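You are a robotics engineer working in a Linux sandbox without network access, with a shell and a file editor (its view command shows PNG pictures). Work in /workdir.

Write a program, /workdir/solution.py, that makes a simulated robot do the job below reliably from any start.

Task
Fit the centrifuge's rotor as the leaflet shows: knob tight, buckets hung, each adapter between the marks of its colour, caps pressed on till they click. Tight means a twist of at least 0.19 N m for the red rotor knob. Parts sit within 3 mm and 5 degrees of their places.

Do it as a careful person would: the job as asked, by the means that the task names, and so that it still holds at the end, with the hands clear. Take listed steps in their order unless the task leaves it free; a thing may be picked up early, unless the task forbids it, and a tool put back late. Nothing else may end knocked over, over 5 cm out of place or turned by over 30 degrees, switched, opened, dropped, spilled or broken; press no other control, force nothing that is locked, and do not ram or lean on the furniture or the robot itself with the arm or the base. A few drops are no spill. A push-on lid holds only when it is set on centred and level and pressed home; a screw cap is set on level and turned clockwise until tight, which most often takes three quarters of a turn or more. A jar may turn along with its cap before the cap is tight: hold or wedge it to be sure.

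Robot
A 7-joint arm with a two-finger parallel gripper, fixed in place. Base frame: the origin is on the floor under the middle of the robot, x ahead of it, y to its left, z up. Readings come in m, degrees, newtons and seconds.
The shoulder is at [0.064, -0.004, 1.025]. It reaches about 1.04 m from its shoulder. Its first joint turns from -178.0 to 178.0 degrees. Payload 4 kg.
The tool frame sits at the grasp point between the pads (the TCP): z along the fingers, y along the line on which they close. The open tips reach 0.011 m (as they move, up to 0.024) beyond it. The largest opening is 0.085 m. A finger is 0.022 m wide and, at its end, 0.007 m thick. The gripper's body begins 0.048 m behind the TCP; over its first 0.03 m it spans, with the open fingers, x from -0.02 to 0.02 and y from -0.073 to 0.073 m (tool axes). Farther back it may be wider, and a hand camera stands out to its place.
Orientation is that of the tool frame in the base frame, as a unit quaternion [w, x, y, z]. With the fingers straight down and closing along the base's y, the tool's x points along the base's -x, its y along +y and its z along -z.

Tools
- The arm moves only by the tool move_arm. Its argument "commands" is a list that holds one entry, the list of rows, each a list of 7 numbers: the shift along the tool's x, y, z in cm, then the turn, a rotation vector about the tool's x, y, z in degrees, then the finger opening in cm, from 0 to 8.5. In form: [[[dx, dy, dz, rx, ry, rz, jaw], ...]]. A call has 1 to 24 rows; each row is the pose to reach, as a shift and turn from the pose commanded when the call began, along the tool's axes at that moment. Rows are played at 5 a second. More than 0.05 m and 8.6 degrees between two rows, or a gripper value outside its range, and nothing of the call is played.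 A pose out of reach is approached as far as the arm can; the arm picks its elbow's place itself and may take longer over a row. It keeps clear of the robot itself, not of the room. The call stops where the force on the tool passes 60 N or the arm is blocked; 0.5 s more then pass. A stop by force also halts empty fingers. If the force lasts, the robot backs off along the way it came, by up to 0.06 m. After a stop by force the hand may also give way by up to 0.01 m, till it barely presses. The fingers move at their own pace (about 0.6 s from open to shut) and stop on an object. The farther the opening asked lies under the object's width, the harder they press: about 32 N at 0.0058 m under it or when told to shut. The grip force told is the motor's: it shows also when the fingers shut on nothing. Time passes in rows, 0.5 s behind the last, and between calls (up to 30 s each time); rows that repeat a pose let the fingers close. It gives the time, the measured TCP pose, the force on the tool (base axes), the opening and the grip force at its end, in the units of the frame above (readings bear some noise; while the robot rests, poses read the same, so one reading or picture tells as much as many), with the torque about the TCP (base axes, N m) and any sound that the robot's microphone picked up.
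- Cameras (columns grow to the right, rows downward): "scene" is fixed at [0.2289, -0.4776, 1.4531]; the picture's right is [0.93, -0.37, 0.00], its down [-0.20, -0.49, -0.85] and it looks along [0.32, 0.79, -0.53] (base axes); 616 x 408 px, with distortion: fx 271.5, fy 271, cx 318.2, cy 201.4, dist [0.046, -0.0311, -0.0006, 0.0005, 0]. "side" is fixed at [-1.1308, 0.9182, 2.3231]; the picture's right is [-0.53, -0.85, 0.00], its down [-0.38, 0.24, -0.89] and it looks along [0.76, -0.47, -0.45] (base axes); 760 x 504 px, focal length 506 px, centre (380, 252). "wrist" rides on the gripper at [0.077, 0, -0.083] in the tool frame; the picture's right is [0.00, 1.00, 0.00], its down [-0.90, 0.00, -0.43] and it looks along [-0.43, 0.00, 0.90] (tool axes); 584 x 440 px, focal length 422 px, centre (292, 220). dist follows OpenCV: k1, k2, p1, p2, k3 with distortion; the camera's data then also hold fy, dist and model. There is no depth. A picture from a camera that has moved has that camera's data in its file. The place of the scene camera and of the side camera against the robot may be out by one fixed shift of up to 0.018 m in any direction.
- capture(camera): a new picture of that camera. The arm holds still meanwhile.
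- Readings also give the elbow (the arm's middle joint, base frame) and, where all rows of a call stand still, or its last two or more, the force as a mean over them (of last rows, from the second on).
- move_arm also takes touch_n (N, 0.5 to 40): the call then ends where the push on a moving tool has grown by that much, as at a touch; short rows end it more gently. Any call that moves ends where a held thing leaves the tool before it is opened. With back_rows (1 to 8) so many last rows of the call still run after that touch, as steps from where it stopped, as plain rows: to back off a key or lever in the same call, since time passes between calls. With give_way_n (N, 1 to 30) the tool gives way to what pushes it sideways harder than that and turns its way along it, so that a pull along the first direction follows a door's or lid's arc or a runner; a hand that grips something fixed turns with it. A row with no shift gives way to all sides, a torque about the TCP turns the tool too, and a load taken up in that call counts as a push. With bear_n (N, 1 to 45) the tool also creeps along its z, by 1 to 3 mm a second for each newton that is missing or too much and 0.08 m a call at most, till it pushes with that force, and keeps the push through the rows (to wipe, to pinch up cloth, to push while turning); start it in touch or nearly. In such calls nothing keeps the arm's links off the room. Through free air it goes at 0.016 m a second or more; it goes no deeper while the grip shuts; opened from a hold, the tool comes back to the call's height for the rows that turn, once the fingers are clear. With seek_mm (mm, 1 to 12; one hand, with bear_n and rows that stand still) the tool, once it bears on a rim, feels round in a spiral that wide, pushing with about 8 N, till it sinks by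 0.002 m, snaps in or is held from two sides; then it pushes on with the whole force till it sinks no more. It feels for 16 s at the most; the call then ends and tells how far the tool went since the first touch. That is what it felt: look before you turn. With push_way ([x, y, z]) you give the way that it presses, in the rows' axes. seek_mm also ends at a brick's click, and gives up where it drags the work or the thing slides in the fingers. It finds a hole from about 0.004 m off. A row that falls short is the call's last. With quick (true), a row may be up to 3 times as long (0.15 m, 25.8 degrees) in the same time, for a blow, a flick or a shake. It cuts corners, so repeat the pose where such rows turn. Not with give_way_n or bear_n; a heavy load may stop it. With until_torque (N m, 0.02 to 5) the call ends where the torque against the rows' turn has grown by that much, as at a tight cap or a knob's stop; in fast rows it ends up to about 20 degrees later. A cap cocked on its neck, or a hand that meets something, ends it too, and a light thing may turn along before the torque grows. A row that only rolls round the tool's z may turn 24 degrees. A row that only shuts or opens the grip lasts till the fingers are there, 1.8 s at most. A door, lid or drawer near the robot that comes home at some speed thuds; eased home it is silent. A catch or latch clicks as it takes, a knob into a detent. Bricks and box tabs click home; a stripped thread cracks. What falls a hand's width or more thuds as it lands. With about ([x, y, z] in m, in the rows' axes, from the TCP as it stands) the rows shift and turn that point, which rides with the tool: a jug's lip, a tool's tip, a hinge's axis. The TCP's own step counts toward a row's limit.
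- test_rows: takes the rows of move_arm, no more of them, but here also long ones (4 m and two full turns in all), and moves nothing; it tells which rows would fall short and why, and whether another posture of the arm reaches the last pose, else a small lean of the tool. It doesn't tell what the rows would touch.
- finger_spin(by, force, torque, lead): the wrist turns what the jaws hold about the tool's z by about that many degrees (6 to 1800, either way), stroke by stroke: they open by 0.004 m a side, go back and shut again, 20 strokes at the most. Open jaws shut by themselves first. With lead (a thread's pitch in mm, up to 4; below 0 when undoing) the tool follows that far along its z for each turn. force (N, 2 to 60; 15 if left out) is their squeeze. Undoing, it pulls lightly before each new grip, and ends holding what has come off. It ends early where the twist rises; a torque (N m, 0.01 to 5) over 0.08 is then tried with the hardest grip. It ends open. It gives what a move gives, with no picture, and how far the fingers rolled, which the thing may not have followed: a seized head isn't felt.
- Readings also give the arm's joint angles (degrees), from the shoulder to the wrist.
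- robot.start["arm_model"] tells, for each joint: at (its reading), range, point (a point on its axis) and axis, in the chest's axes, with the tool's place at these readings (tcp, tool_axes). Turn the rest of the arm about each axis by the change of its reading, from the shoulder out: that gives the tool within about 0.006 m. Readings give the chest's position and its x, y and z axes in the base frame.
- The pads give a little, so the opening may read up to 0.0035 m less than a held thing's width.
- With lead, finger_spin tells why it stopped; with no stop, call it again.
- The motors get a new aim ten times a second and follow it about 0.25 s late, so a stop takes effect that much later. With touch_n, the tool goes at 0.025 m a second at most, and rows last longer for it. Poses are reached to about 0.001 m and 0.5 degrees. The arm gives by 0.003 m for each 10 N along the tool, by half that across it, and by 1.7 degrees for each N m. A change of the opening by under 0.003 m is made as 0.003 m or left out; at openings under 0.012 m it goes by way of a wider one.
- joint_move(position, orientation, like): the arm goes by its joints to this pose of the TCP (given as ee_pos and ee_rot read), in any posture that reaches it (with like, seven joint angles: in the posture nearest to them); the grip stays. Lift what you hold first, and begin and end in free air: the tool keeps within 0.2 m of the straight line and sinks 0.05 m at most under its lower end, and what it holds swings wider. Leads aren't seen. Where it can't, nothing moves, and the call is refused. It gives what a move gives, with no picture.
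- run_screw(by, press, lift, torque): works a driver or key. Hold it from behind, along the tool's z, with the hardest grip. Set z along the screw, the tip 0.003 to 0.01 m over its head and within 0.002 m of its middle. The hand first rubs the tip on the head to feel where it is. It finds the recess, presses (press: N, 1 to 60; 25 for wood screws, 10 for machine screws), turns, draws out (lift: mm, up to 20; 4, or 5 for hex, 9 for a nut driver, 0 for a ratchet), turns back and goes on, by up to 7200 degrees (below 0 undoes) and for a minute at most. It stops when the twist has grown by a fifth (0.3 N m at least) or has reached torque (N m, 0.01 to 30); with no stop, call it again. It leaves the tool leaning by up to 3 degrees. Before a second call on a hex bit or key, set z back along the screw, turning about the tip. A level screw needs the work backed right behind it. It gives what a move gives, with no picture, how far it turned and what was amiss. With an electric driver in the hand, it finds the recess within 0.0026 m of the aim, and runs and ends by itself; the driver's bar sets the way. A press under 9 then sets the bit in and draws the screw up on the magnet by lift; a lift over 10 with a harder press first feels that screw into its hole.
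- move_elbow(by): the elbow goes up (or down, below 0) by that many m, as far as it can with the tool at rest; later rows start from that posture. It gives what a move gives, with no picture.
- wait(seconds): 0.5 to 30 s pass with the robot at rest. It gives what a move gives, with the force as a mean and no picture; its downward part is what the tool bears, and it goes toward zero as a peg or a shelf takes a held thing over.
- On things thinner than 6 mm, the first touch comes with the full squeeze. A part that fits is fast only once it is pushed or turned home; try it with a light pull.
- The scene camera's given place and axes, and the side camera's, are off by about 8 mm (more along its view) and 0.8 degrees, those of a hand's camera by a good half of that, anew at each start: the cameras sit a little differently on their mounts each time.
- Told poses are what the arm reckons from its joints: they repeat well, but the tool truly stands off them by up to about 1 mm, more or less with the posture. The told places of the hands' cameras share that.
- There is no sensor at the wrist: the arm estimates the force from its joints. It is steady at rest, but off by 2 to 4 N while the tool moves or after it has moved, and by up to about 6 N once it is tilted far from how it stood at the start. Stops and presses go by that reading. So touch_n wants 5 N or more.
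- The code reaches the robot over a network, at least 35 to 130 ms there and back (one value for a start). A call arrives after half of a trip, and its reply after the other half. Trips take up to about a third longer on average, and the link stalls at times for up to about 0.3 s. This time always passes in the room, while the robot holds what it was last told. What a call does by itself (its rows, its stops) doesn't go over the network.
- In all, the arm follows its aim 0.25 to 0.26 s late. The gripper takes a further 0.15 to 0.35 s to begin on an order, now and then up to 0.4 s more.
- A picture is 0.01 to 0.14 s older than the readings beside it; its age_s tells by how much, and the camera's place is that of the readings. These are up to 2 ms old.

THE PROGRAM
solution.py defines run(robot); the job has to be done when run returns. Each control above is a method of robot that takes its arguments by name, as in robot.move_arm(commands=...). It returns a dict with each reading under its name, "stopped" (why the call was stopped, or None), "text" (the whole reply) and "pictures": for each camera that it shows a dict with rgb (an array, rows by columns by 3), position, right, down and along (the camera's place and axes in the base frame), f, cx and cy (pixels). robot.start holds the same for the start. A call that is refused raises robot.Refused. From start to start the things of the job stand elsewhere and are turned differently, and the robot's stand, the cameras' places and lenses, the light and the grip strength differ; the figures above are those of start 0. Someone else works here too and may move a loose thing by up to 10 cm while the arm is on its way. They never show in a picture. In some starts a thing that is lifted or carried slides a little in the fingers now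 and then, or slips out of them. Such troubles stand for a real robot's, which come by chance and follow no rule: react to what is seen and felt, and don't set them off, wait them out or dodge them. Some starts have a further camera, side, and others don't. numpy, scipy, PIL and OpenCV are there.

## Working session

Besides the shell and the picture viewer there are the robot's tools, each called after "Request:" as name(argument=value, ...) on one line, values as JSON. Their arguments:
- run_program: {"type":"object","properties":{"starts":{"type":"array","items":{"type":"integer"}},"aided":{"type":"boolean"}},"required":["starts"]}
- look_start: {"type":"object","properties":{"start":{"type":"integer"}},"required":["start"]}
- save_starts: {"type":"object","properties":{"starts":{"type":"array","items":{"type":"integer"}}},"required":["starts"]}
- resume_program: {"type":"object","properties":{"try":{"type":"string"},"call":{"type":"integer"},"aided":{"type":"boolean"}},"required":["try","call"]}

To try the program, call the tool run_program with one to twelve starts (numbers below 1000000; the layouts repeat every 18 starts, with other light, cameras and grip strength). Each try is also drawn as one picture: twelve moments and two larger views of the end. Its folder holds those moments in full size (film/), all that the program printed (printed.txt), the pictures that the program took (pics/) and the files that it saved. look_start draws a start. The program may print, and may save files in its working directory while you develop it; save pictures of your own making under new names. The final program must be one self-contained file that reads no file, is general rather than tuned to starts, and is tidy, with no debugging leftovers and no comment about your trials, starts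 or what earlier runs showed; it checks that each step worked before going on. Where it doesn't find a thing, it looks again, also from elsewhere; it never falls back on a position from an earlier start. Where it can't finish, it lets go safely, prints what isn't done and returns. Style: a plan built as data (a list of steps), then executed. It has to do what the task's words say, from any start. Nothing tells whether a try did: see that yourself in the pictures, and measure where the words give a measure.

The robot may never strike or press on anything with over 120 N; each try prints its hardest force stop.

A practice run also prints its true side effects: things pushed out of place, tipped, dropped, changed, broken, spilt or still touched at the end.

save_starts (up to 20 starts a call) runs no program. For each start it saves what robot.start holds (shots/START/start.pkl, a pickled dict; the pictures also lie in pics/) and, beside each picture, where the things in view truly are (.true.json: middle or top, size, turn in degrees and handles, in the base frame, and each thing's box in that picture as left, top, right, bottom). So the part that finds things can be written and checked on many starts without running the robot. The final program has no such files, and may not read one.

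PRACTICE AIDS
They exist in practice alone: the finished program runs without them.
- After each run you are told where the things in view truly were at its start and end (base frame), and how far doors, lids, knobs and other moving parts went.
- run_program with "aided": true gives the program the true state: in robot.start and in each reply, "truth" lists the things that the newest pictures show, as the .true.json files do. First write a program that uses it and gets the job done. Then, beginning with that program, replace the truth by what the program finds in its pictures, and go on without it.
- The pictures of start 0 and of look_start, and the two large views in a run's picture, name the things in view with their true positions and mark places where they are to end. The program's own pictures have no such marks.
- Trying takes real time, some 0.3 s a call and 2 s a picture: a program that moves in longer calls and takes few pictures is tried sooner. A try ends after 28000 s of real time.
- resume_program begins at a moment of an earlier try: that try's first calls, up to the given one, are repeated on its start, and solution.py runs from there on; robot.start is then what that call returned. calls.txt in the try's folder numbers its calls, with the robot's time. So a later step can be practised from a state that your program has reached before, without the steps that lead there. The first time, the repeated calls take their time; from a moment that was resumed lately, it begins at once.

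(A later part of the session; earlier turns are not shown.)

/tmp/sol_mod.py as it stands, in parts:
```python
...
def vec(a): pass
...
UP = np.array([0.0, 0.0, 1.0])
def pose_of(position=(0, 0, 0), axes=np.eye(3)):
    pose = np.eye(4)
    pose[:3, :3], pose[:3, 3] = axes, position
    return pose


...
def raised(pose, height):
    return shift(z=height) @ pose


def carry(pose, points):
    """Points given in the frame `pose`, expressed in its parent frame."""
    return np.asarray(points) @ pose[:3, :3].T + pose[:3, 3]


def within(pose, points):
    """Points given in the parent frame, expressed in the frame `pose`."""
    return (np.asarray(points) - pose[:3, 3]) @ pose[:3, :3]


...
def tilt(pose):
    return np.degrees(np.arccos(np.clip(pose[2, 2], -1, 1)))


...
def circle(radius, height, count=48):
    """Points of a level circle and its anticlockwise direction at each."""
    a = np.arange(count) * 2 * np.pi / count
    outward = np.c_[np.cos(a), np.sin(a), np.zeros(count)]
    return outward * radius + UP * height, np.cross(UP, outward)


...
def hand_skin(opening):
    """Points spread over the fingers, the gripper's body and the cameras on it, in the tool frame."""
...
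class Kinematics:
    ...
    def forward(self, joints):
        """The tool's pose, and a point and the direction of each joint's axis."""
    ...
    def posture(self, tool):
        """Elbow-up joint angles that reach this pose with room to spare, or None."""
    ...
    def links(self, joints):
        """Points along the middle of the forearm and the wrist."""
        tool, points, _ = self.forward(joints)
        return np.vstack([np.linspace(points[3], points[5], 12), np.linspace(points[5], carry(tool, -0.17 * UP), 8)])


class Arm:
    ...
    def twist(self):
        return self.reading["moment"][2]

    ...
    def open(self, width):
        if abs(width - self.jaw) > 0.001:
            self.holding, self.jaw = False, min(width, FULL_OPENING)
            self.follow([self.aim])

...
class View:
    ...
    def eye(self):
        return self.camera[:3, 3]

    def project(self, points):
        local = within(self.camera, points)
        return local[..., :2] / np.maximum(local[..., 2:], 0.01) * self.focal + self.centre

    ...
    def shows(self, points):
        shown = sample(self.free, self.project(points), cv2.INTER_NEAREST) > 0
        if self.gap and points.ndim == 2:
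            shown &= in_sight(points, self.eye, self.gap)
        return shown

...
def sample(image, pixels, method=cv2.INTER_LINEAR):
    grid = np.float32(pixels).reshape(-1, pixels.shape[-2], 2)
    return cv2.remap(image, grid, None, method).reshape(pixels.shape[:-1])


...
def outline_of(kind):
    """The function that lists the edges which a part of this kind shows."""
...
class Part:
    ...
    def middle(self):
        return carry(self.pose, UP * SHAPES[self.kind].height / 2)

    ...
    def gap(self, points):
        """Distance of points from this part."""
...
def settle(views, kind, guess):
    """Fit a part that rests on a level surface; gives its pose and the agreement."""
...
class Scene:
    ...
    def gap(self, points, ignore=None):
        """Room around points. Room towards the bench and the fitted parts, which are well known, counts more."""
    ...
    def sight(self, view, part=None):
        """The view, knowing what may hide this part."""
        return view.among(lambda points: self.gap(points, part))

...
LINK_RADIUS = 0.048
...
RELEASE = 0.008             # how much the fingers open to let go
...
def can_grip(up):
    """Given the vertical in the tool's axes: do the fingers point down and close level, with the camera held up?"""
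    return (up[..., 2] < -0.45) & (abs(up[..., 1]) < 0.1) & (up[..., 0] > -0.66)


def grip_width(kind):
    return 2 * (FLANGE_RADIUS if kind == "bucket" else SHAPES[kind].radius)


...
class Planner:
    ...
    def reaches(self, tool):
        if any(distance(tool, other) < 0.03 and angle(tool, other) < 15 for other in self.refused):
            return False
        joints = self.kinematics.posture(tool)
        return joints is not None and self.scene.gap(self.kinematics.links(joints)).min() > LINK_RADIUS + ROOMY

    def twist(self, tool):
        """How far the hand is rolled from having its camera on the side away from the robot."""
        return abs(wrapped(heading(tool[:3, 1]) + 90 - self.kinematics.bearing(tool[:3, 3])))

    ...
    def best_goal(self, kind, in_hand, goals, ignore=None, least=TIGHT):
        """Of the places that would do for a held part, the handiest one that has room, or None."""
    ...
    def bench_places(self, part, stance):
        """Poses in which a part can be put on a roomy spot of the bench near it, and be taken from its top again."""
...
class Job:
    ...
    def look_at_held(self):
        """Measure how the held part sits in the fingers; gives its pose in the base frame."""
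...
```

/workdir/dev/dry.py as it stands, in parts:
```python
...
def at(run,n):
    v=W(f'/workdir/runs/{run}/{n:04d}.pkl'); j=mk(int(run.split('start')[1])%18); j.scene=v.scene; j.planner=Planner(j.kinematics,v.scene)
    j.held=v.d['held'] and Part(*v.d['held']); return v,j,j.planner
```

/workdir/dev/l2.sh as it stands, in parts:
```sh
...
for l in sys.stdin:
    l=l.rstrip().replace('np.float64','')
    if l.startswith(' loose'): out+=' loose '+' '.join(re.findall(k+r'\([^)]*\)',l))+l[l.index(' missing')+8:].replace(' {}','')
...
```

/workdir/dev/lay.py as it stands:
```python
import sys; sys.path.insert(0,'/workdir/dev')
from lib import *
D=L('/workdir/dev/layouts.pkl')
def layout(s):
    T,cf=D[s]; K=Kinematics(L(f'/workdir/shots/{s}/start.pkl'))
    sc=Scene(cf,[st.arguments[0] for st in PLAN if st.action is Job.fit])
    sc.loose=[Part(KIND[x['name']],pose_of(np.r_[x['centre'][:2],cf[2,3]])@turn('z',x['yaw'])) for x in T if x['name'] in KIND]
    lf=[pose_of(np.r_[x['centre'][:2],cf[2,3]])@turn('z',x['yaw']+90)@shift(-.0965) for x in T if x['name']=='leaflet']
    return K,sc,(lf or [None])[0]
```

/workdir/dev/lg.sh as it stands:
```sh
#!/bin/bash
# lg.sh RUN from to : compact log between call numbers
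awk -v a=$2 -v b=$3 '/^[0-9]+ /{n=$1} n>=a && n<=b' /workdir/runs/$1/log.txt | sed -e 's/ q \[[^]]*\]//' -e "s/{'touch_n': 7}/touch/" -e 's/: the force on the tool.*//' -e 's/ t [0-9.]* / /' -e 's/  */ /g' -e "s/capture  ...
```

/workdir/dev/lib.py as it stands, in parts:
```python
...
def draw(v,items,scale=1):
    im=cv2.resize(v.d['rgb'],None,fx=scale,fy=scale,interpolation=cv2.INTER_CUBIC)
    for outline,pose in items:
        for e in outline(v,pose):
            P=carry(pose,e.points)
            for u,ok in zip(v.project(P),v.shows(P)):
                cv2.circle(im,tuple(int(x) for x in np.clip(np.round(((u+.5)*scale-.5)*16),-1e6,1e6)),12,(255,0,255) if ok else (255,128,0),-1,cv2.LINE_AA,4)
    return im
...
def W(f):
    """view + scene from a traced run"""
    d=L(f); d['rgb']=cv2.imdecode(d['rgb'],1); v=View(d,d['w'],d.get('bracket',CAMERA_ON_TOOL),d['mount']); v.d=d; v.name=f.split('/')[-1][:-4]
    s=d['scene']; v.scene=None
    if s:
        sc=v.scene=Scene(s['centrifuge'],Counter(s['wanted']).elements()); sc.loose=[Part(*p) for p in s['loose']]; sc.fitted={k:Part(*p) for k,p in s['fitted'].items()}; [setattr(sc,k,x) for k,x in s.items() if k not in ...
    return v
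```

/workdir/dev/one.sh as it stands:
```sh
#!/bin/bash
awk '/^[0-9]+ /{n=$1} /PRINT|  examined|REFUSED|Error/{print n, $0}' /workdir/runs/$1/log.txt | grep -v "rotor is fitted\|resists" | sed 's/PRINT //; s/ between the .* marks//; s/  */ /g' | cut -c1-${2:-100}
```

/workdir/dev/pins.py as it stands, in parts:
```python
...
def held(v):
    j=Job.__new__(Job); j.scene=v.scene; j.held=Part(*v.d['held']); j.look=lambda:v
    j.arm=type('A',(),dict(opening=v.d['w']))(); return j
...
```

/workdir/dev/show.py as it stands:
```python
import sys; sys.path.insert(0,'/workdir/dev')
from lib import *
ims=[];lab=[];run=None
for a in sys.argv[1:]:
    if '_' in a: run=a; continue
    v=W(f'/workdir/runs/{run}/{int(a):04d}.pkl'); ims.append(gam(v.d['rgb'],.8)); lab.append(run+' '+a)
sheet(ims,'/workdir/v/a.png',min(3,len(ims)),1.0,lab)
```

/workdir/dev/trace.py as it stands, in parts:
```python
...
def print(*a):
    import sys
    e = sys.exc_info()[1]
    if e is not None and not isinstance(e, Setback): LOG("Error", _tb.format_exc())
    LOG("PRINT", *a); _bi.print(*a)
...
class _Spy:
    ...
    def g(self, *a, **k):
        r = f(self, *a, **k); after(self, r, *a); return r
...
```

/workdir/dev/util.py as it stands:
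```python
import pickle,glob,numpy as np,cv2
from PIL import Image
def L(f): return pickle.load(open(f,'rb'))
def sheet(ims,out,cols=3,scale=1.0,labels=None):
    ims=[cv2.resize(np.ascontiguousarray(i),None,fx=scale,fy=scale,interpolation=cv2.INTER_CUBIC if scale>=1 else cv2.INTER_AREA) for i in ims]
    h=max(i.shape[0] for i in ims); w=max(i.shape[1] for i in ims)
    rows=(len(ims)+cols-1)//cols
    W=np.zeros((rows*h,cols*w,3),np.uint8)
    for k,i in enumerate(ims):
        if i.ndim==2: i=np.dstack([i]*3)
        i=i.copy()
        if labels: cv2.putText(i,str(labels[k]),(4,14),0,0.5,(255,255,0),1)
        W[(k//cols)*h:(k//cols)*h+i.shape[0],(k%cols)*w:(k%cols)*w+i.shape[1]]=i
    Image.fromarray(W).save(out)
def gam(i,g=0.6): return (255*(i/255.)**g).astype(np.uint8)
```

```bash
cd /workdir && cat dev/ed.py; cat > /tmp/t2.py <<'E'
import sys,re; sys.path.insert(0,'/workdir/dev')
from lib import *
import pickle
res=[]
for f in sorted(glob.glob('/workdir/runs/0%s*/log.txt'%sys.argv[1])):
    n=None; r=[]
    for line in open(f):
        m=re.match(r'(\d+) capture (.*)',line)
        if m: n=int(m[1])
        if line.startswith('   loose') and 'cap(' in line:
            v=W(f[:-7]+'%04d.pkl'%n)
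            for p in v.scene.loose:
                if p.kind!='cap' or abs(p.pose[2,2])<.9: continue
                s=v.scene.sight(v,p)
                if s.shows(p.skin).mean()<=.5: continue
                pose,share=settle([s],'cap',p.pose)
                if share<.5: continue
                top=pose_of(Part('cap',pose).middle+.012*UP)
                def ring(r):
                    P=carry(top,circle(r,0)[0]); ok=s.shows(P)
                    return np.median(sample(v.shades['light'],v.project(P))[ok]) if ok.any() else np.nan
                r.append((round(float(ring(.017)/ring(.023)),2),round(tilt(p.pose)),n))
    up=sorted(x for x in r if x[1]<90 and x[0]==x[0]); dn=sorted(x for x in r if x[1]>90)
    print(f.split('/')[-2],len(up),up[:2],dn[-2:],sum(x[0]!=x[0] for x in r),flush=True)
E
export OMP_NUM_THREADS=1; (python /tmp/t2.py 28 > /tmp/o1 &  python /tmp/t2.py 26 > /tmp/o2; wait); cat /tmp/o1 /tmp/o2
```

```text
import glob
def _find(old):
    fs=[f for f in sorted(glob.glob('/workdir/src/*.py')) if old in open(f).read()]
    assert len(fs)==1 and open(fs[0]).read().count(old)==1,(fs,old)
    return fs[0],open(fs[0]).read()
def rep(old,new):
    f,s=_find(old); open(f,'w').write(s.replace(old,new))
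def span(a,b,new):
    f,s=_find(a); i=s.index(a); j=s.index(b,i+1) if b else len(s); open(f,'w').write(s[:i]+new+s[j:])
028_start100 16 [(0.9, 0, 354), (0.96, 0, 325)] [] 0
028_start101 30 [(0.95, 0, 375), (0.95, 0, 404)] [] 0
028_start102 37 [(0.85, 0, 377), (0.94, 0, 375)] [] 0
028_start89 26 [(0.76, 0, 395), (0.93, 0, 345)] [] 0
028_start90 19 [(0.91, 0, 386), (0.94, 0, 358)] [] 0
028_start91 22 [(0.93, 0, 340), (0.94, 0, 312)] [] 0
028_start92 23 [(0.9, 0, 368), (0.96, 0, 341)] [] 0
028_start93 23 [(0.87, 0, 344), (0.91, 0, 371)] [] 0
028_start94 24 [(0.94, 0, 359), (0.95, 0, 387)] [] 0
028_start95 22 [(0.97, 0, 378), (0.98, 0, 374)] [] 0
028_start96 18 [(0.94, 0, 344), (0.96, 0, 317)] [] 0
028_start97 47 [(0.93, 0, 174), (0.93, 0, 437)] [(0.2, 180, 414), (0.27, 180, 412)] 0
026_start65 21 [(0.92, 0, 364), (0.97, 0, 393)] [] 0
026_start66 30 [(0.95, 0, 339), (0.95, 0, 419)] [] 0
026_start67 21 [(0.91, 0, 321), (0.92, 0, 376)] [] 0
026_start68 20 [(0.92, 0, 351), (0.94, 0, 292)] [] 0
026_start69 20 [(0.93, 0, 309), (0.96, 0, 389)] [] 0
026_start70 29 [(0.93, 0, 408), (0.96, 0, 362)] [(0.24, 180, 434), (0.28, 180, 397)] 0
026_start71 22 [(0.82, 0, 400), (0.93, 0, 350)] [] 0
026_start72 22 [(0.89, 0, 372), (0.94, 0, 344)] [] 0
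026_start73 21 [(0.89, 0, 335), (0.93, 0, 307)] [] 1
026_start74 24 [(0.97, 0, 320), (0.98, 0, 318)] [] 0
026_start75 21 [(0.91, 0, 337), (0.97, 0, 304)] [] 0
026_start76 31 [(0.94, 0, 364), (0.94, 0, 436)] [] 0
```

```bash
cd /workdir && dev/one.sh 030_start7 | head -30; dev/lg.sh 030_start7 165 186 160 | head -70
```

```text
41 set the rotor on the spindle: DROP
49 examined 1.0 0
89 set the knob on the stud: DROP
96 examined 0.98 180
128 set the knob on the stud: the knob does not show properly in the fingers
183 set the knob on the stud: there is no free way to a pose
183 set the knob on the stud: there is no free way to a pose
183 set the knob on the stud: there is no free way to a pose
183 set the knob on the stud: there is no free way to a pose
183 set the knob on the stud: there is no free way to a pose
183 set the knob on the stud: there is no free way to a pose
183 set the knob on the stud: there is no free way to a pose
183 set the knob on the stud: there is no free way to a pose
183 set the knob on the stud: there is no free way to a pose
183 take the hand clear: there is no free way to a pose
183 take the hand clear: there is no free way to a pose
183 take the hand clear: there is no free way to a pose
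183 Not done: set the knob on the stud; tighten the knob; hang bucket 1; hang bucket 2; hang bucket 
165 cap
 loose kno(-61,247 t90) blu(-12,358) blu(114,293) yel(107,376) yel(96,212) buc(-141,-225) buc(-50,-213) buc(-124,-294) buc(-6,-295) cap(169,-181) cap(-115,-379)
166 move_arm [0.2366, 0.4385, 0.8084] F [0.1, 0.5, -0.7] M 0.14 w 0.0477 
167 cap
 loose kno(-60,248 t90) blu(-12,358) blu(114,293) yel(107,376) yel(96,212) buc(-141,-225) buc(-50,-213) buc(-124,-294) buc(-6,-295) cap(169,-181) cap(-115,-379)
168 move_arm touch [0.236, 0.4394, 0.7686] F [-0.2, 0.8, 0.5] M 0.26 w 0.0477 
169 cap
 loose kno(-61,248 t90) blu(-12,358) blu(114,293) yel(107,376) yel(96,212) buc(-141,-225) buc(-50,-213) buc(-124,-294) buc(-6,-295) cap(169,-181) cap(-115,-379)
170 move_arm [0.2361, 0.4395, 0.7688] F [-0.3, 0.7, 0.6] M 0.27 w 0.0307 
171 move_arm [0.2361, 0.4388, 0.7747] F [-0.2, 1.5, -0.3] M 0.1 w 0.0307 
172 move_arm [0.2361, 0.4388, 0.7745] F [-0.1, 1.5, -0.2] M 0.1 w 0.0307 
173 move_arm [0.2361, 0.4395, 0.941] F [0.9, 1.2, -0.5] M -0.03 w 0.0307 
174 cap
 share 0.75
 held knob in cf [ -69.1 241.8 187.6 -102.8 -18.3 -91.1] in hand [-7.5 0.1 19.6] [49.4 0.4]
175 joint_move [0.4256, 0.3842, 0.9915] F [-1.8, 0.0, -1.9] M 0.11 w 0.0307 
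176 joint_move [0.2951, 0.4523, 0.9384] F [-0.4, -0.1, -3.2] M 0.13 w 0.0307 
177 cap
 share 0.96
 held knob in cf [ 17.4 231.2 172.2 -0.8 -0.1 -159.6] in hand [-7.4 0.2 19.3] [49.7 0.5]
178 move_arm [0.295, 0.4524, 0.7759] F [0.4, -0.7, -1.9] M 0.34 w 0.0307 
179 cap
 share 0.93
 held knob in cf [ 18.1 230.9 10. 0.2 0. -159.6] in hand [-7.4 0.2 19.4] [49.8 0.5]
180 move_arm touch [0.2964, 0.4521, 0.7659] F [0.0, -0.2, -2.7] M 0.09 w 0.0307 stopped in row 4
181 cap
 share 0.82
 held knob in cf [ 19. 230. -0. -0.7 0.1 -159.7] in hand [-7.3 0.2 19.3] [50.2 0.5]
182 move_arm [0.2955, 0.4518, 0.7657] F [-0.1, 0.2, -2.8] M 0.08 w 0.04 
183 move_arm [0.2958, 0.4519, 0.8113] F [-1.6, -0.5, -3.3] M -0.07 w 0.04 
STEP set the knob on the stud
 grasp knob [ 19. 230. 10.] merit 12.0 lean 0 twist 2 open 0.048 away [-0. -0. 0.17]
PRINT set the knob on the stud: there is no free way to a pose
STEP set the knob on the stud
 grasp knob [ 19. 230. 10.] merit 11.9 lean 0 twist 22 open 0.048 away [-0. -0. 0.17]
PRINT set the knob on the stud: there is no free way to a pose
STEP set the knob on the stud
 grasp knob [ 19. 230. 10.] merit 11.6 lean 0 twist 42 open 0.048 away [-0. -0. 0.17]
PRINT set the knob on the stud: there is no free way to a pose
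STEP set the knob on the stud
 grasp knob [ 19. 230. 10.] merit 11.2 lean 0 twist 62 open 0.048 away [-0. -0. 0.17]
PRINT set the knob on the stud: there is no free way to a pose
STEP set the knob on the stud
 grasp knob [ 19. 230. 10.] merit 10.8 lean 10 twist 2 open 0.048 away [-0.02 -0.03 0.17]
PRINT set the knob on the stud: there is no free way to a pose
STEP set the knob on the stud
 grasp knob [ 19. 230. 10.] merit 10.7 lean 10 twist 18 open 0.048 away [-0. 0. 0.17]
PRINT set the knob on the stud: there is no free way to a pose
STEP set the knob on the stud
 grasp knob [ 19. 230. 10.] merit 10.7 lean 10 twist 18 open 0.048 away [-0.01 -0.03 0.17]
PRINT set the knob on the stud: there is no free way to a pose
STEP set the knob on the stud
 grasp knob [ 19. 230. 10.] merit 10.7 lean 10 twist 22 open 0.048 away [-0.02 -0.02 0.17]
PRINT set the knob on the stud: there is no free way to a pose
STEP set the knob on the stud
 grasp knob [ 19. 230. 10.] merit 10.4 lean 10 twist 42 open 0.048 away [-0.03 -0.01 0.17]
PRINT set the knob on the stud: there is no free way to a pose
STEP take the hand clear
PRINT take the hand clear: there is no free way to a pose
STEP take the hand clear
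PRINT take the hand clear: there is no free way to a pose
STEP take the hand clear
PRINT take the hand clear: there is no free way to a pose
PRINT Not done: set the knob on the stud; tighten the knob; hang bucket 1; hang bucket 2; hang bucket 3; hang bucket 4; put blue adapter 1 between the blue mark
```

```bash
cd /workdir && grep "^183 " runs/030_start7/log.txt; cat > /tmp/t3.py <<'E'
import sys,re; sys.path.insert(0,'/workdir/dev')
from dry import *
v,j,P=at('030_start7',181)
K=j.kinematics; sc=v.scene
tool=raised(v.d['aim'],.045); q=K.posture(tool); print(q)
sc.loose.append(Part('knob',v.d['aim']@j.held.pose))
pts=hand_skin(.04)
def room(q): return round(P.room([K.forward(q)[0]],pts)[0],4), round(sc.gap(K.links(q)).min()-LINK_RADIUS,4)
print(room(q), tilt(tool))
folded=np.r_[q[0],5,0,85,0,90,q[6]]
for sw in(0,8,-8): print([room(q+s*(.15*(folded-q)+sw*np.eye(7)[0]))[0] for s in np.linspace(0,1,6)])
print([room(K.posture(raised(tool,h))) for h in(0,.03,.06,.1,.15)])
E
OMP_NUM_THREADS=1 python /tmp/t3.py | sed 's/np.float64//g'; dev/lg.sh 030_start7 104 135 160
```

```text
183 move_arm  t 336.2 [0.2958, 0.4519, 0.8113] F [-1.6, -0.5, -3.3] M -0.07 w 0.04 q [57, 63, -37, 136, 136, 91, -163]  
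None
104 move_arm [0.151, 0.594, 0.8371] F [0.1, 0.4, -0.3] M 0.21 w 0.0368 
105 move_arm [0.1505, 0.5952, 0.8428] F [-0.1, -0.1, -1.0] M -0.07 w 0.0368 
106 move_arm [0.1504, 0.594, 0.843] F [0.7, -0.2, -1.0] M -0.06 w 0.0368 
107 move_arm [0.151, 0.5944, 1.008] F [0.5, -0.4, -2.7] M -0.04 w 0.0368 
108 cap
 share 0.99
 held blue adapter in cf [-16. 432.2 171.4 -0.1 0.4 -39.5] in hand [-0.1 -0. 53.7] [0.4 0.4]
109 joint_move [0.2002, 0.5387, 1.0089] F [0.7, 0.4, -0.9] M -0.06 w 0.0368 
110 cap
 share 1.0
 held blue adapter in cf [-12.7 358.3 172. 0.1 -0.2 -39.5] in hand [-0.1 -0. 53.6] [0.4 0.4]
111 move_arm [0.1995, 0.5389, 0.847] F [1.4, 0.4, -0.4] M 0.13 w 0.0368 
112 cap
 share 0.99
 held blue adapter in cf [-13.5 358.6 9.8 0.1 -0.2 -39.5] in hand [-0.2 -0. 53.8] [0.3 0.4]
113 move_arm touch [0.1999, 0.5396, 0.8369] F [0.6, 0.5, 0.5] M 0.07 w 0.0368 stopped in row 4
114 cap
 share 0.97
 held blue adapter in cf [-13.1 358.4 -0.1 -0.4 0.1 -39.5] in hand [-0.4 -0. 53.7] [0.9 0.4]
115 move_arm [0.1999, 0.5395, 0.8369] F [0.5, 0.5, -0.4] M 0.06 w 0.0456 
116 move_arm [0.2001, 0.5386, 0.8824] F [0.4, 0.7, -0.6] M 0.04 w 0.0456 
STEP set the knob on the stud
 grasp knob [-74. 496. 10.] None
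 grasp knob [-74. 496. 10.] merit 6.2 lean 40 twist 69 open 0.048 away [ 0. -0. 0.17]
117 joint_move [0.0742, 0.6096, 0.9405] F [0.5, 0.4, -1.9] M -0.05 w 0.0456 
118 move_arm [0.0742, 0.6096, 0.9406] F [0.6, 0.4, -2.0] M -0.07 w 0.0483 
119 cap
 loose kno(-74,496 t180) blu(114,293) yel(107,376) yel(96,212) buc(-141,-225) buc(-50,-213) buc(-124,-294) buc(-6,-295) cap(169,-181) cap(-115,-379) cap(6,-428)
120 move_arm [0.0744, 0.6095, 0.8092] F [-0.1, 1.3, -0.1] M 0.2 w 0.0483 
121 cap
 loose kno(-73,495 t180) blu(114,293) yel(107,376) yel(96,212) buc(-141,-225) buc(-50,-213) buc(-124,-294) buc(-6,-295) cap(169,-181) cap(-115,-379) cap(6,-428)
122 move_arm touch [0.0757, 0.6094, 0.7684] F [0.0, 0.8, -0.8] M 0.04 w 0.0483 
123 cap
 loose kno(-73,495 t180) blu(114,293) yel(107,376) yel(96,212) buc(-141,-225) buc(-50,-213) buc(-124,-294) buc(-6,-295) cap(169,-181) cap(-115,-379) cap(6,-428)
124 move_arm [0.0758, 0.6095, 0.7689] F [0.2, 0.7, -0.7] M 0.03 w 0.032 
125 move_arm [0.0753, 0.6092, 0.8088] F [0.3, 0.6, -0.3] M -0.07 w 0.032 
126 move_arm [0.1193, 0.6091, 0.8084] F [-0.3, 1.0, -1.4] M 0.18 w 0.032 
127 move_arm [0.1178, 0.6089, 0.9407] F [0.2, -0.3, -0.7] M -0.02 w 0.032 
128 cap
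 share 0.53
PRINT set the knob on the stud: the knob does not show properly in the fingers
129 move_arm [0.0747, 0.6099, 0.9412] F [1.5, 0.1, -0.8] M 0.0 w 0.032 
130 joint_move [0.0493, 0.59, 0.9579] F [-0.3, -0.9, -2.8] M 0.04 w 0.032 
131 joint_move [0.0754, 0.495, 0.9219] F [1.2, 0.0, -1.0] M 0.19 w 0.032 
132 cap
 share 0.8
 held knob in cf [-138.9 412.7 171.7 -71.8 -60.5 -46. ] in hand [ 4. 0.3 20.8] [36.2 -0.1]
133 move_arm [0.0755, 0.4953, 0.7759] F [1.2, 0.4, -3.0] M 0.14 w 0.032 
134 cap
 share 0.8
 held knob in cf [-138.8 412.6 26.1 -71.6 -60.6 -46.3] in hand [ 4. 0.3 20.8] [36. 0.]
135 move_arm touch [0.0752, 0.4957, 0.7665] F [1.6, -0.3, -1.2] M 0.24 w 0.032 stopped in row 4Traceback (most recent call last):
  File "/tmp/t3.py", line 9, in <module>
    print(room(q), tilt(tool))
          ~~~~^^^
  File "/tmp/t3.py", line 8, in room
    def room(q): return round(P.room([K.forward(q)[0]],pts)[0],4), round(sc.gap(K.links(q)).min()-LINK_RADIUS,4)
                                      ~~~~~~~~~^^^
  File "/tmp/sol_mod.py", line 190, in forward
    spins = Rotation.from_rotvec(self.axes * np.radians(joints - self.zero)[:, None]).as_matrix()
                                                        ~~~~~~~^~~~~~~~~~~
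TypeError: unsupported operand type(s) for -: 'NoneType' and 'float'
```

```bash
cd /workdir && grep "^17[3-8] \|^18[0-3] " runs/030_start7/log.txt | cut -c1-150; sed -i 's/q=K.posture(tool); print(q)/q=np.array([57, 63, -37, 136, 136, 91, -163.]);print(vec(K.forward(q)[0]),vec(tool))/; s/^print(\[room(K.posture.*/print([K.posture(raised(tool,h)) for h in(-.045,0,.03,.06,.1,.12,.15)])/' /tmp/t3.py; OMP_NUM_THREADS=1 python /tmp/t3.py | sed 's/np.float64//g'; python dev/show.py 030_start7 123 128 132
```

```text
173 move_arm  t 317.9 [0.2361, 0.4395, 0.941] F [0.9, 1.2, -0.5] M -0.03 w 0.0307 q [70, 50, -1, 55, 5, 104, 8]  
174 capture ['take', 'g', 'look_at_held']
175 joint_move  t 324.2 [0.4256, 0.3842, 0.9915] F [-1.8, 0.0, -1.9] M 0.11 w 0.0307 q [78, 39, 0, 96, 66, 76, -78]  
176 joint_move  t 329.2 [0.2951, 0.4523, 0.9384] F [-0.4, -0.1, -3.2] M 0.13 w 0.0307 q [81, 28, -4, 136, 126, 50, -162]  
177 capture ['put', 'g', 'look_at_held']
178 move_arm  t 332.2 [0.295, 0.4524, 0.7759] F [0.4, -0.7, -1.9] M 0.34 w 0.0307 q [58, 69, -33, 134, 139, 93, -166]  
180 move_arm {'touch_n': 7} t 333.9 [0.2964, 0.4521, 0.7659] F [0.0, -0.2, -2.7] M 0.09 w 0.0307 q [59, 70, -32, 134, 140, 94, -166]  stopped in row 4
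181 capture ['put', 'g', 'look_at_held']
182 move_arm  t 335.2 [0.2955, 0.4518, 0.7657] F [-0.1, 0.2, -2.8] M 0.08 w 0.04 q [59, 70, -33, 134, 140, 95, -166]  
183 move_arm  t 336.2 [0.2958, 0.4519, 0.8113] F [-1.6, -0.5, -3.3] M -0.07 w 0.04 q [57, 63, -37, 136, 136, 91, -163]  
[ 291.69  452.51  810.11 -132.21  -48.72  -76.53] [ 296.4   452.1   810.9  -132.18  -48.41  -77.42]
((0.0292), (0.0495)) 119.48461095501483
[(0.0292), (0.0113), (-0.0071), (-0.0136), (-0.0097), (-0.0064)]
[(0.0292), (0.0233), (0.0176), (0.0124), (0.0082), (0.005)]
[(0.0292), (-0.0011), (-0.0192), (-0.0126), (-0.0154), (-0.0125)]
[array([ 83.9503,  62.5446,   0.    , 134.37  , 140.5203,  73.1498, 168.3672]), None, None, None, None, array([  83.939 ,   30.0091,    0.    ,  136.862 ,  129.1032,   51.6283, -167.6791]), array([  83.9388,   24.3387,    0.    ,  135.4517,  124.2491,   47.3841, -160.2131])]
```

View /workdir/v/a.png

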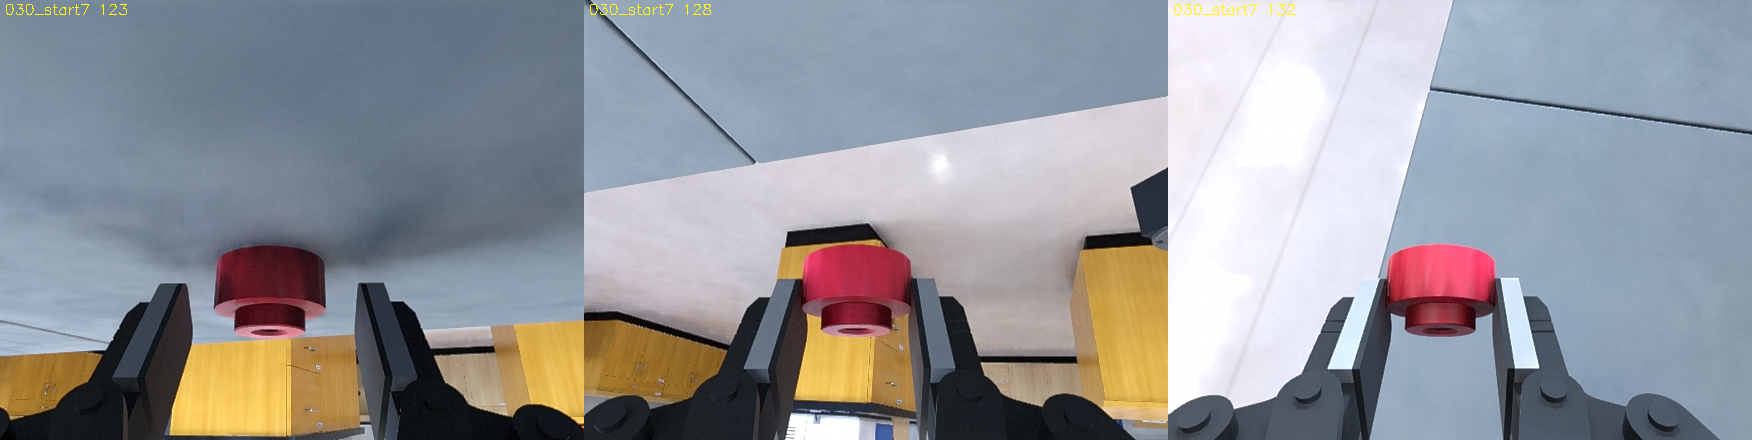

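```bash
cd /workdir && dev/one.sh 030_start1 | head; dev/one.sh 030_start4 | head;  grep -n "grasp knob\|held knob" runs/030_start1/log.txt | sed -n 1,24p | cut -c1-150;  grep -n "grasp knob\|held knob" runs/030_start4/log.txt | sed -n 1,20p | cut -c1-150
```

```text
41 set the rotor on the spindle: DROP
49 examined 1.0 0
89 set the knob on the stud: DROP
96 examined 1.0 180
110 set the knob on the stud: the knob has shifted in the fingers
250 set the knob on the stud: things have moved around the knob
259 examined 0.93 90
324 set the knob on the stud: things have moved around the knob
333 examined 0.91 90
357 Not done: set the knob on the stud; tighten the knob; hang bucket 1; hang bucket 2; hang bucket 
17 17 REFUSED joint_move it found no way there; nothing moved {'position': [0.13861188343237227, 0.5
55 set the knob on the stud: things have moved around the knob
64 examined 0.97 0
80 set the knob on the stud: DROP
89 examined 0.98 180
105 set the knob on the stud: the knob has shifted in the fingers
344 Not done: set the knob on the stud; tighten the knob; hang bucket 1; hang bucket 2; hang bucket 
107:   grasp knob [-107.  418.   10.] merit 12.0 lean 0 twist 2 open 0.048 away [0.   0.   0.17]
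124:   held knob in cf [-24.5 349.2 173.2   0.9  -0.4 -43.1] in hand [ 0.4  0.3 16.4] [-0.8  0.1]
140:   grasp knob [-102.  332.   10.] None
141:   grasp knob [-102.  332.   10.] merit 6.5 lean 40 twist 60 open 0.048 away [0.   0.   0.17]
158:   held knob in cf [-65.  319.4 191.6  65.4 166.5   0.3] in hand [ 3.3  0.2 22.2] [37.5 -0.1]
162:   held knob in cf [-65.7 250.7 173.6  74.8  59.9 -48.3] in hand [ 3.9  0.2 20.6] [35.9 -0.1]
168:   held knob in cf [ -64.8  238.9  171.  -134.5  119.5   -0.6] in hand [ 3.2  0.3 21.5] [35.6 -0.1]
172:   held knob in cf [ -65.9  240.8   29.6  135.1 -118.9    0.3] in hand [ 3.6  0.2 21. ] [35.4 -0. ]
177:   held knob in cf [ -65.2  240.8   20.8  134.9 -118.7    1.6] in hand [ 3.9  0.3 20.6] [34.7  0. ]
185:   grasp knob [-65. 241.  10.] None
186:   grasp knob [-65. 241.  10.] merit 5.9 lean 40 twist 79 open 0.048 away [0.   0.   0.17]
203:   held knob in cf [  -3.4  216.8  191.9  134.3 -119.2    0.8] in hand [ 3.5  0.2 21.1] [36.4 -0. ]
207:   held knob in cf [ -65.8  240.5  171.6  134.7 -119.     0.3] in hand [ 3.5  0.2 21. ] [36.1 -0.1]
211:   held knob in cf [ -65.2  240.6   29.6 -134.8  119.2   -0. ] in hand [ 3.7  0.2 20.9] [35.9 -0.1]
215:   held knob in cf [ -65.2  241.5   20.6  134.7 -119.     1.1] in hand [ 4.   0.2 20.4] [35.3  0. ]
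219:   grasp knob [-65. 241.  10.] None
220:   grasp knob [-65. 241.  10.] merit 5.9 lean 40 twist 79 open 0.048 away [0.   0.   0.17]
237:   held knob in cf [  -3.   217.1  192.4  134.6 -118.7    1.5] in hand [ 3.3  0.1 21.6] [35.9 -0.1]
241:   held knob in cf [ -65.2  240.3  172.   134.8 -119.1    0.1] in hand [ 3.3  0.1 21.5] [35.9 -0.1]
245:   held knob in cf [ -65.3  241.4   30.  -135.   119.    -0.2] in hand [ 3.8  0.2 20.8] [35.9  0. ]
249:   held knob in cf [ -64.7  240.6   20.3 -134.7  118.8    0.9] in hand [ 3.8  0.1 21.4] [36.5  0. ]
253:   grasp knob [-65. 241.  10.] None
254:   grasp knob [-65. 241.  10.] merit 5.9 lean 40 twist 79 open 0.048 away [0.   0.   0.17]
271:   held knob in cf [  -3.5  217.4  192.2  134.3 -119.1    1.5] in hand [ 3.4  0.1 20.8] [36. -0.]
72:   grasp knob [-96. 383.  10.] merit 10.8 lean 10 twist 8 open 0.048 away [ 0.   -0.    0.17]
94:   grasp knob [-57. 423.  10.] merit 6.6 lean 10 twist 53 open 0.048 away [0.   0.   0.17]
112:   held knob in cf [-54.8 421.7 173.2   0.3  -0.8 -49.5] in hand [ 2.6 -0.3 16.7] [-10.8   0.1]
130:   grasp knob [ 71. 489.  10.] None
131:   grasp knob [ 71. 489.  10.] merit 4.2 lean 40 twist 99 open 0.048 away [-0.   -0.    0.17]
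149:   held knob in cf [  70.6  490.4  192.4 -160.8   74.3   -3.2] in hand [ 3.3 -0.5 21. ] [37.3  0.1]
154:   held knob in cf [-91.2 373.7 174.5 -48.6 -84.3 -60.9] in hand [ 4.  -0.3 19.2] [36.3 -0.1]
160:   held knob in cf [ -78.3  315.3  171.3 -173.5   45.9    1. ] in hand [ 3.  -0.6 20.5] [35.5 -0.4]
164:   held knob in cf [ -76.6  313.6   29.4 -174.    45.9   -0.1] in hand [ 3.4 -0.4 20. ] [35.7 -0.3]
168:   held knob in cf [ -75.8  312.4   20.8 -173.7   45.6    0.6] in hand [ 4.3 -0.4 18.7] [35.4 -0.3]
176:   grasp knob [-77. 313.  10.] None
177:   grasp knob [-77. 313.  10.] merit 6.1 lean 40 twist 74 open 0.048 away [ 0.   -0.    0.17]
194:   held knob in cf [ -31.1  314.   193.1 -173.4   45.7    2. ] in hand [ 3.1 -0.5 20.5] [35.6 -0.1]
198:   held knob in cf [ -77.4  313.6  171.3 -173.5   46.1    0.1] in hand [ 3.  -0.6 20.6] [35.5 -0.4]
202:   held knob in cf [-76.6 313.6  29.5 173.8 -46.1   0.1] in hand [ 3.3 -0.4 20.3] [35.6 -0.3]
206:   held knob in cf [ -75.7  312.9   20.7 -173.6   46.1    1.7] in hand [ 3.6 -0.4 19.7] [34.6 -0.3]
210:   grasp knob [-76. 313.  10.] None
211:   grasp knob [-76. 313.  10.] merit 6.1 lean 40 twist 74 open 0.048 away [-0.   -0.    0.17]
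228:   held knob in cf [ -30.8  314.3  193.5 -172.9   45.8    2.9] in hand [ 2.4 -0.7 21.1] [35.  -0.2]
232:   held knob in cf [-77.3 313.2 171.7 173.7 -46.6   0.7] in hand [ 2.7 -0.5 20.9] [35.4 -0.5]
```

```bash
cd /workdir && dev/lg.sh 030_start1 104 131 150 | grep -v "loose\|share"; cat > /tmp/t4.py <<'E'
import sys,re; sys.path.insert(0,'/workdir/dev')
from dry import *
run,n=sys.argv[1],int(sys.argv[2])
v,j,P=at(run,n)
K=j.kinematics; sc=v.scene
part=Part('knob',v.d['aim']@j.held.pose)
goals=P.bench_places(part,'lying'); print(len(goals), vec(j.held.pose), j.held.middle)
hand=hand_skin(grip_width('knob')+RELEASE)
j.arm=type('A',(),dict(opening=v.d['w'])); j.look=lambda:v
for k in range(2):
    tools=[g.pose@inv(j.held.pose) for g in goals]; tools=[t for t in tools if can_grip(t[2,:3])]
    r=P.room(tools,hand); print(len(tools),np.sort(r)[::-1][:8], [round(180-tilt(t)) for t in tools[:4]])
    t=tools[r.argmax()]; pts=carry(t,hand); print(hand[pts[:,2].argmin()], pts[:,2].min()-sc.bench, P.best_goal('knob',j.held.pose,goals) is not None)
    j.look_at_held(); print(j.held.middle)
E
OMP_NUM_THREADS=1 python /tmp/t4.py 030_start1 134
```

```text
104 move_arm [0.1524, 0.52, 0.7691] F [-1.5, 0.4, 3.4] M 0.24 w 0.0316 
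105 move_arm [0.1524, 0.5197, 0.7811] F [-0.2, -0.4, 3.6] M 0.07 w 0.0316 
106 move_arm [0.1906, 0.5359, 0.7812] F [0.2, -0.7, 4.0] M 0.13 w 0.0316 
107 move_arm [0.1902, 0.5364, 0.9412] F [-1.0, 0.3, 0.8] M 0.28 w 0.0316 
108 cap
 held knob in cf [-65. 319.4 191.6 65.4 166.5 0.3] in hand [ 3.3 0.2 22.2] [37.5 -0.1]
109 joint_move [0.2186, 0.487, 0.9238] F [-0.2, 1.0, -0.7] M 0.0 w 0.0316 
110 cap
 held knob in cf [-65.7 250.7 173.6 74.8 59.9 -48.3] in hand [ 3.9 0.2 20.6] [35.9 -0.1]
PRINT set the knob on the stud: the knob has shifted in the fingers
111 joint_move [0.2254, 0.4852, 0.9228] F [-0.1, 0.4, -0.7] M 0.17 w 0.0316 
112 joint_move [0.2235, 0.4773, 0.9201] F [0.1, -1.0, 0.3] M 0.03 w 0.0316 
113 cap
 held knob in cf [ -64.8 238.9 171. -134.5 119.5 -0.6] in hand [ 3.2 0.3 21.5] [35.6 -0.1]
114 move_arm [0.2223, 0.4776, 0.7787] F [-0.6, -0.2, -2.1] M 0.22 w 0.0316 
115 cap
 held knob in cf [ -65.9 240.8 29.6 135.1 -118.9 0.3] in hand [ 3.6 0.2 21. ] [35.4 -0. ]
116 move_arm [0.2233, 0.4778, 0.7787] F [-0.7, -0.4, -1.8] M 0.25 w 0.0316 
117 move_arm touch [0.2231, 0.4778, 0.7694] F [-0.2, -2.0, -0.2] M 0.22 w 0.0316 stopped in row 4
118 cap
 held knob in cf [ -65.2 240.8 20.8 134.9 -118.7 1.6] in hand [ 3.9 0.3 20.6] [34.7 0. ]
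119 move_arm [0.2232, 0.4779, 0.7694] F [-0.2, -2.1, -0.6] M 0.24 w 0.0395 
120 move_arm [0.2235, 0.4769, 0.8142] F [-0.8, -1.2, -1.3] M 0.17 w 0.0395 
121 joint_move [0.2144, 0.5397, 1.1328] F [-1.3, 0.2, 0.6] M -0.05 w 0.0395 
122 move_arm [0.2146, 0.5395, 1.1326] F [-0.7, 0.5, 0.7] M -0.02 w 0.0851 
123 cap
STEP set the knob on the stud
 grasp knob [-65. 241. 10.] None
 grasp knob [-65. 241. 10.] merit 5.9 lean 40 twist 79 open 0.048 away [0. 0. 0.17]
124 joint_move [0.2237, 0.4799, 0.9409] F [-1.5, 0.9, -0.1] M -0.07 w 0.0851 
125 move_arm [0.2238, 0.4798, 0.9409] F [-1.2, 1.2, -0.1] M -0.09 w 0.0484 
126 cap
127 move_arm [0.2245, 0.4794, 0.8083] F [0.2, -1.0, -0.3] M 0.04 w 0.0484 
128 cap
129 move_arm touch [0.2234, 0.4796, 0.7691] F [0.5, 0.4, 0.0] M 0.03 w 0.0484 
130 cap
131 move_arm [0.2235, 0.4795, 0.7692] F [0.7, 0.4, -0.1] M 0.02 w 0.0319 Traceback (most recent call last):
  File "/tmp/t4.py", line 4, in <module>
    v,j,P=at(run,n)
          ~~^^^^^^^
  File "/workdir/dev/dry.py", line 42, in at
    v=W(f'/workdir/runs/{run}/{n:04d}.pkl'); j=mk(int(run.split('start')[1])%18); j.scene=v.scene; j.planner=Planner(j.kinematics,v.scene)
  File "/workdir/dev/lib.py", line 24, in W
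    d=L(f); d['rgb']=cv2.imdecode(d['rgb'],1); v=View(d,d['w'],d.get('bracket',CAMERA_ON_TOOL),d['mount']); v.d=d; v.name=f.split('/')[-1][:-4]
  File "/workdir/dev/util.py", line 3, in L
    def L(f): return pickle.load(open(f,'rb'))
                                 ~~~~^^^^^^^^
FileNotFoundError: [Errno 2] No such file or directory: '/workdir/runs/030_start1/0134.pkl'
```

```bash
cd /workdir && OMP_NUM_THREADS=1 python /tmp/t4.py 030_start1 135; cat > /tmp/t5.py <<'E'
import sys,re; sys.path.insert(0,'/workdir/dev')
from dry import *
ims=[]
for run,n in(('030_start1',135),('030_start7',132),('030_start7',177)):
    v,j,P=at(run,n); j.arm=type('A',(),dict(opening=v.d['w'])); j.look=lambda:v
    pose=j.look_at_held()
    im=draw(v,[(outline_of('knob'),pose)],4); c=(v.project(Part('knob',pose).middle[None])[0]*4)
    ims.append(cv2.getRectSubPix(im,(600,600),tuple(map(float,c))))
sheet(ims,'/workdir/v/a.png',3,1.0,['']*3)
E
OMP_NUM_THREADS=1 python /tmp/t5.py
```

```text
2592 [  -1.8     0.     12.9   -58.32    5.1  -160.24] [ 0.0046 -0.      0.0206]
72 [0.0095 0.0095 0.0095 0.0095 0.0095 0.0095 0.0095 0.0095] [50, 50, 50, 50]
[-0.011  -0.0269  0.0222] 0.0029030800540736923 True
[0.0035 0.0002 0.0211]
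72 [0.015 0.015 0.015 0.015 0.015 0.015 0.015 0.015] [51, 51, 51, 51]
[-0.011  -0.0269  0.0222] 0.004006604383803403 False
[0.0035 0.0002 0.0211]
```

View /workdir/v/a.png

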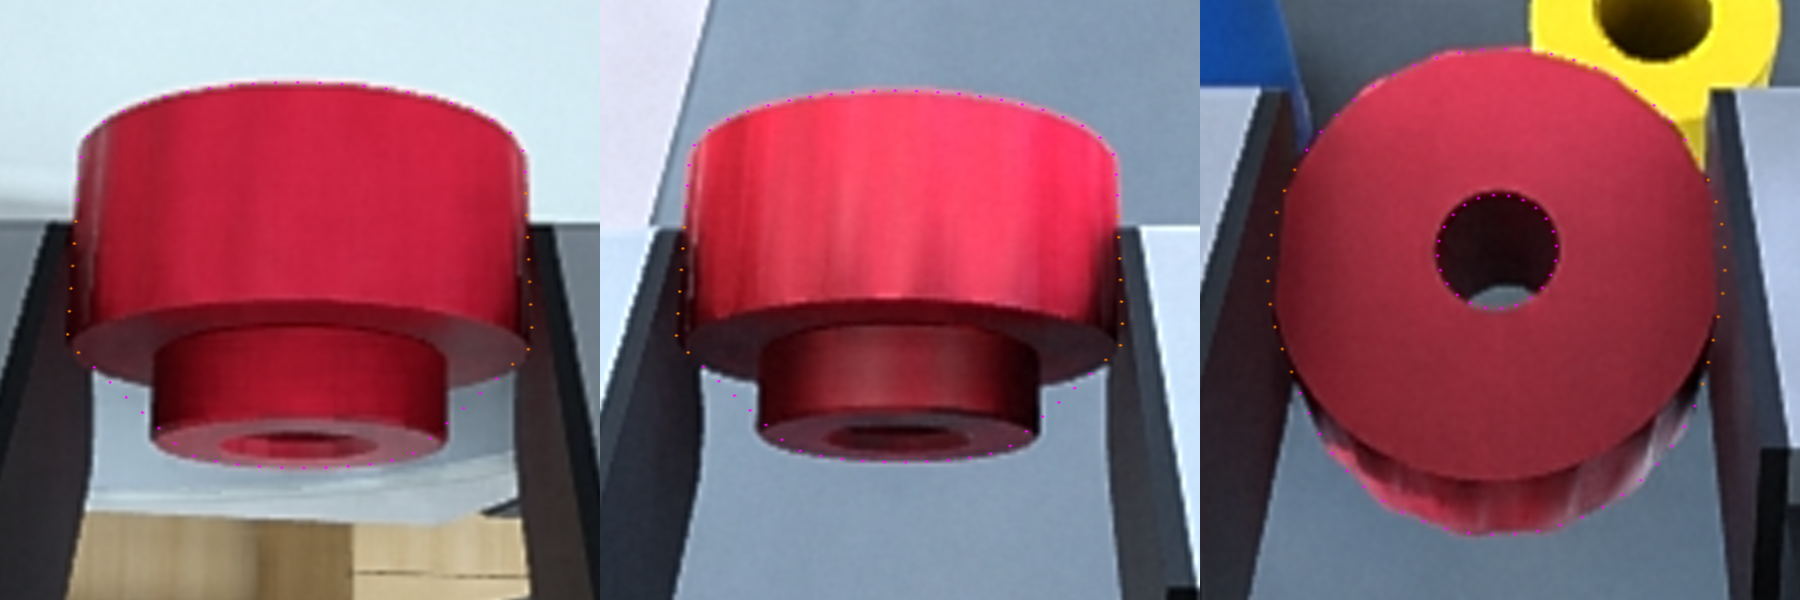

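```bash
cd /workdir && cat >> /tmp/t4.py <<'E'
for t,rr in zip(tools,r):
    way=[raised(t,h) for h in np.linspace(0,.155,5)]
    q=K.posture(t)
    print((within(sc.centrifuge,t[:3,3])*1000).round(), round(P.twist(t)), round(rr,3), None if q is None else q.round(), P.reaches(way[0]), P.reaches(way[-1]), P.room(way,hand).min().round(3))
E
OMP_NUM_THREADS=1 python /tmp/t4.py 030_start1 135 | awk 'NR>7' | grep -v " -0\.[0-9]* " | head -40; dev/lg.sh 030_start1 130 130 250
```

```text
[-78. 253.  27.] 72 0.015 None False False 0.015
[-82. 248.  27.] 52 0.015 None False False 0.015
[-83. 242.  27.] 31 0.015 None False False 0.015
[-83. 235.  27.] 10 0.013 None False True 0.013
[-50. 251.  27.] 170 0.015 None False False 0.015
[-55. 256.  27.] 151 0.015 None False False 0.015
[-61. 259.  27.] 132 0.004 [  86.   80.    0.   35.   27.  108. -148.] False False 0.004
[-67. 259.  27.] 112 0.015 None False False 0.015
[-73. 257.  27.] 92 0.015 None False False 0.015
[-17. 322.  27.] 35 0.009 None False False 0.009
[-16. 315.  27.] 14 0.015 None False True 0.015
[-13. 310.  27.] 6 0.015 None False False 0.015
[ -9. 305.  27.] 27 0.015 None False True 0.015
[ -3. 303.  27.] 47 0.012 [ 50.  56.   0. 103. -92.  46. 153.] False True 0.012
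[-99. 342.  27.] 82 0.015 None False False 0.015
[-103.  336.   27.] 61 0.015 None False False 0.015
[-104.  330.   27.] 41 0.015 None False False 0.015
[-104.  324.   27.] 20 0.015 None False False 0.015
[-101.  318.   27.] 0 0.015 None False False 0.015
[-96. 313.  27.] 21 0.015 None False True 0.015
[-90. 311.  27.] 42 0.015 None False True 0.015
[-84. 310.  27.] 62 0.015 [ 51.  57.   0. 102. -74.  53. 154.] False True 0.015
[-78. 312.  27.] 82 0.015 [ 52.  62.   0.  83. -53.  67. 144.] False True 0.015
[-72. 316.  27.] 102 0.015 [ 56.  70.   0.  61. -40.  85. 141.] False True 0.015
[-69. 322.  27.] 122 0.015 [ 61.  80.   0.  34. -32. 105. 142.] True False 0.015
[-67. 328.  27.] 142 0.001 None False False 0.001
[-94. 346.  27.] 102 0.007 None False False 0.007
[-61. 334.  27.] 58 0.015 None False False 0.015
[-63. 328.  27.] 38 0.015 None False False 0.015
[-62. 321.  27.] 17 0.015 None False True 0.015
[-59. 316.  27.] 3 0.015 None False False 0.015
[-54. 311.  27.] 24 0.015 None False True 0.015
[-49. 309.  27.] 44 0.015 [  52.   55.    0.  112. -100.   47.  163.] False True 0.015
[-42. 308.  27.] 65 0.015 [ 50.  59.   0.  94. -69.  56. 146.] False True 0.015
[-36. 310.  27.] 85 0.015 [ 51.  66.   0.  72. -50.  72. 138.] False True 0.015
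[-31. 314.  27.] 105 0.002 [ 55.  75.   0.  47. -39.  92. 136.] False True 0.002
[-27. 319.  27.] 125 0.015 None False False 0.015
130 cap
 loose kno(-65,240 t179) blu(77,211) blu(-23,412) yel(68,400) yel(140,227) buc(-110,-212) buc(-6,-208) buc(-112,-303) buc(-30,-296) cap(185,-171) cap(65,-291) cap(-84,-410) cap(58,-385) missing {}
```

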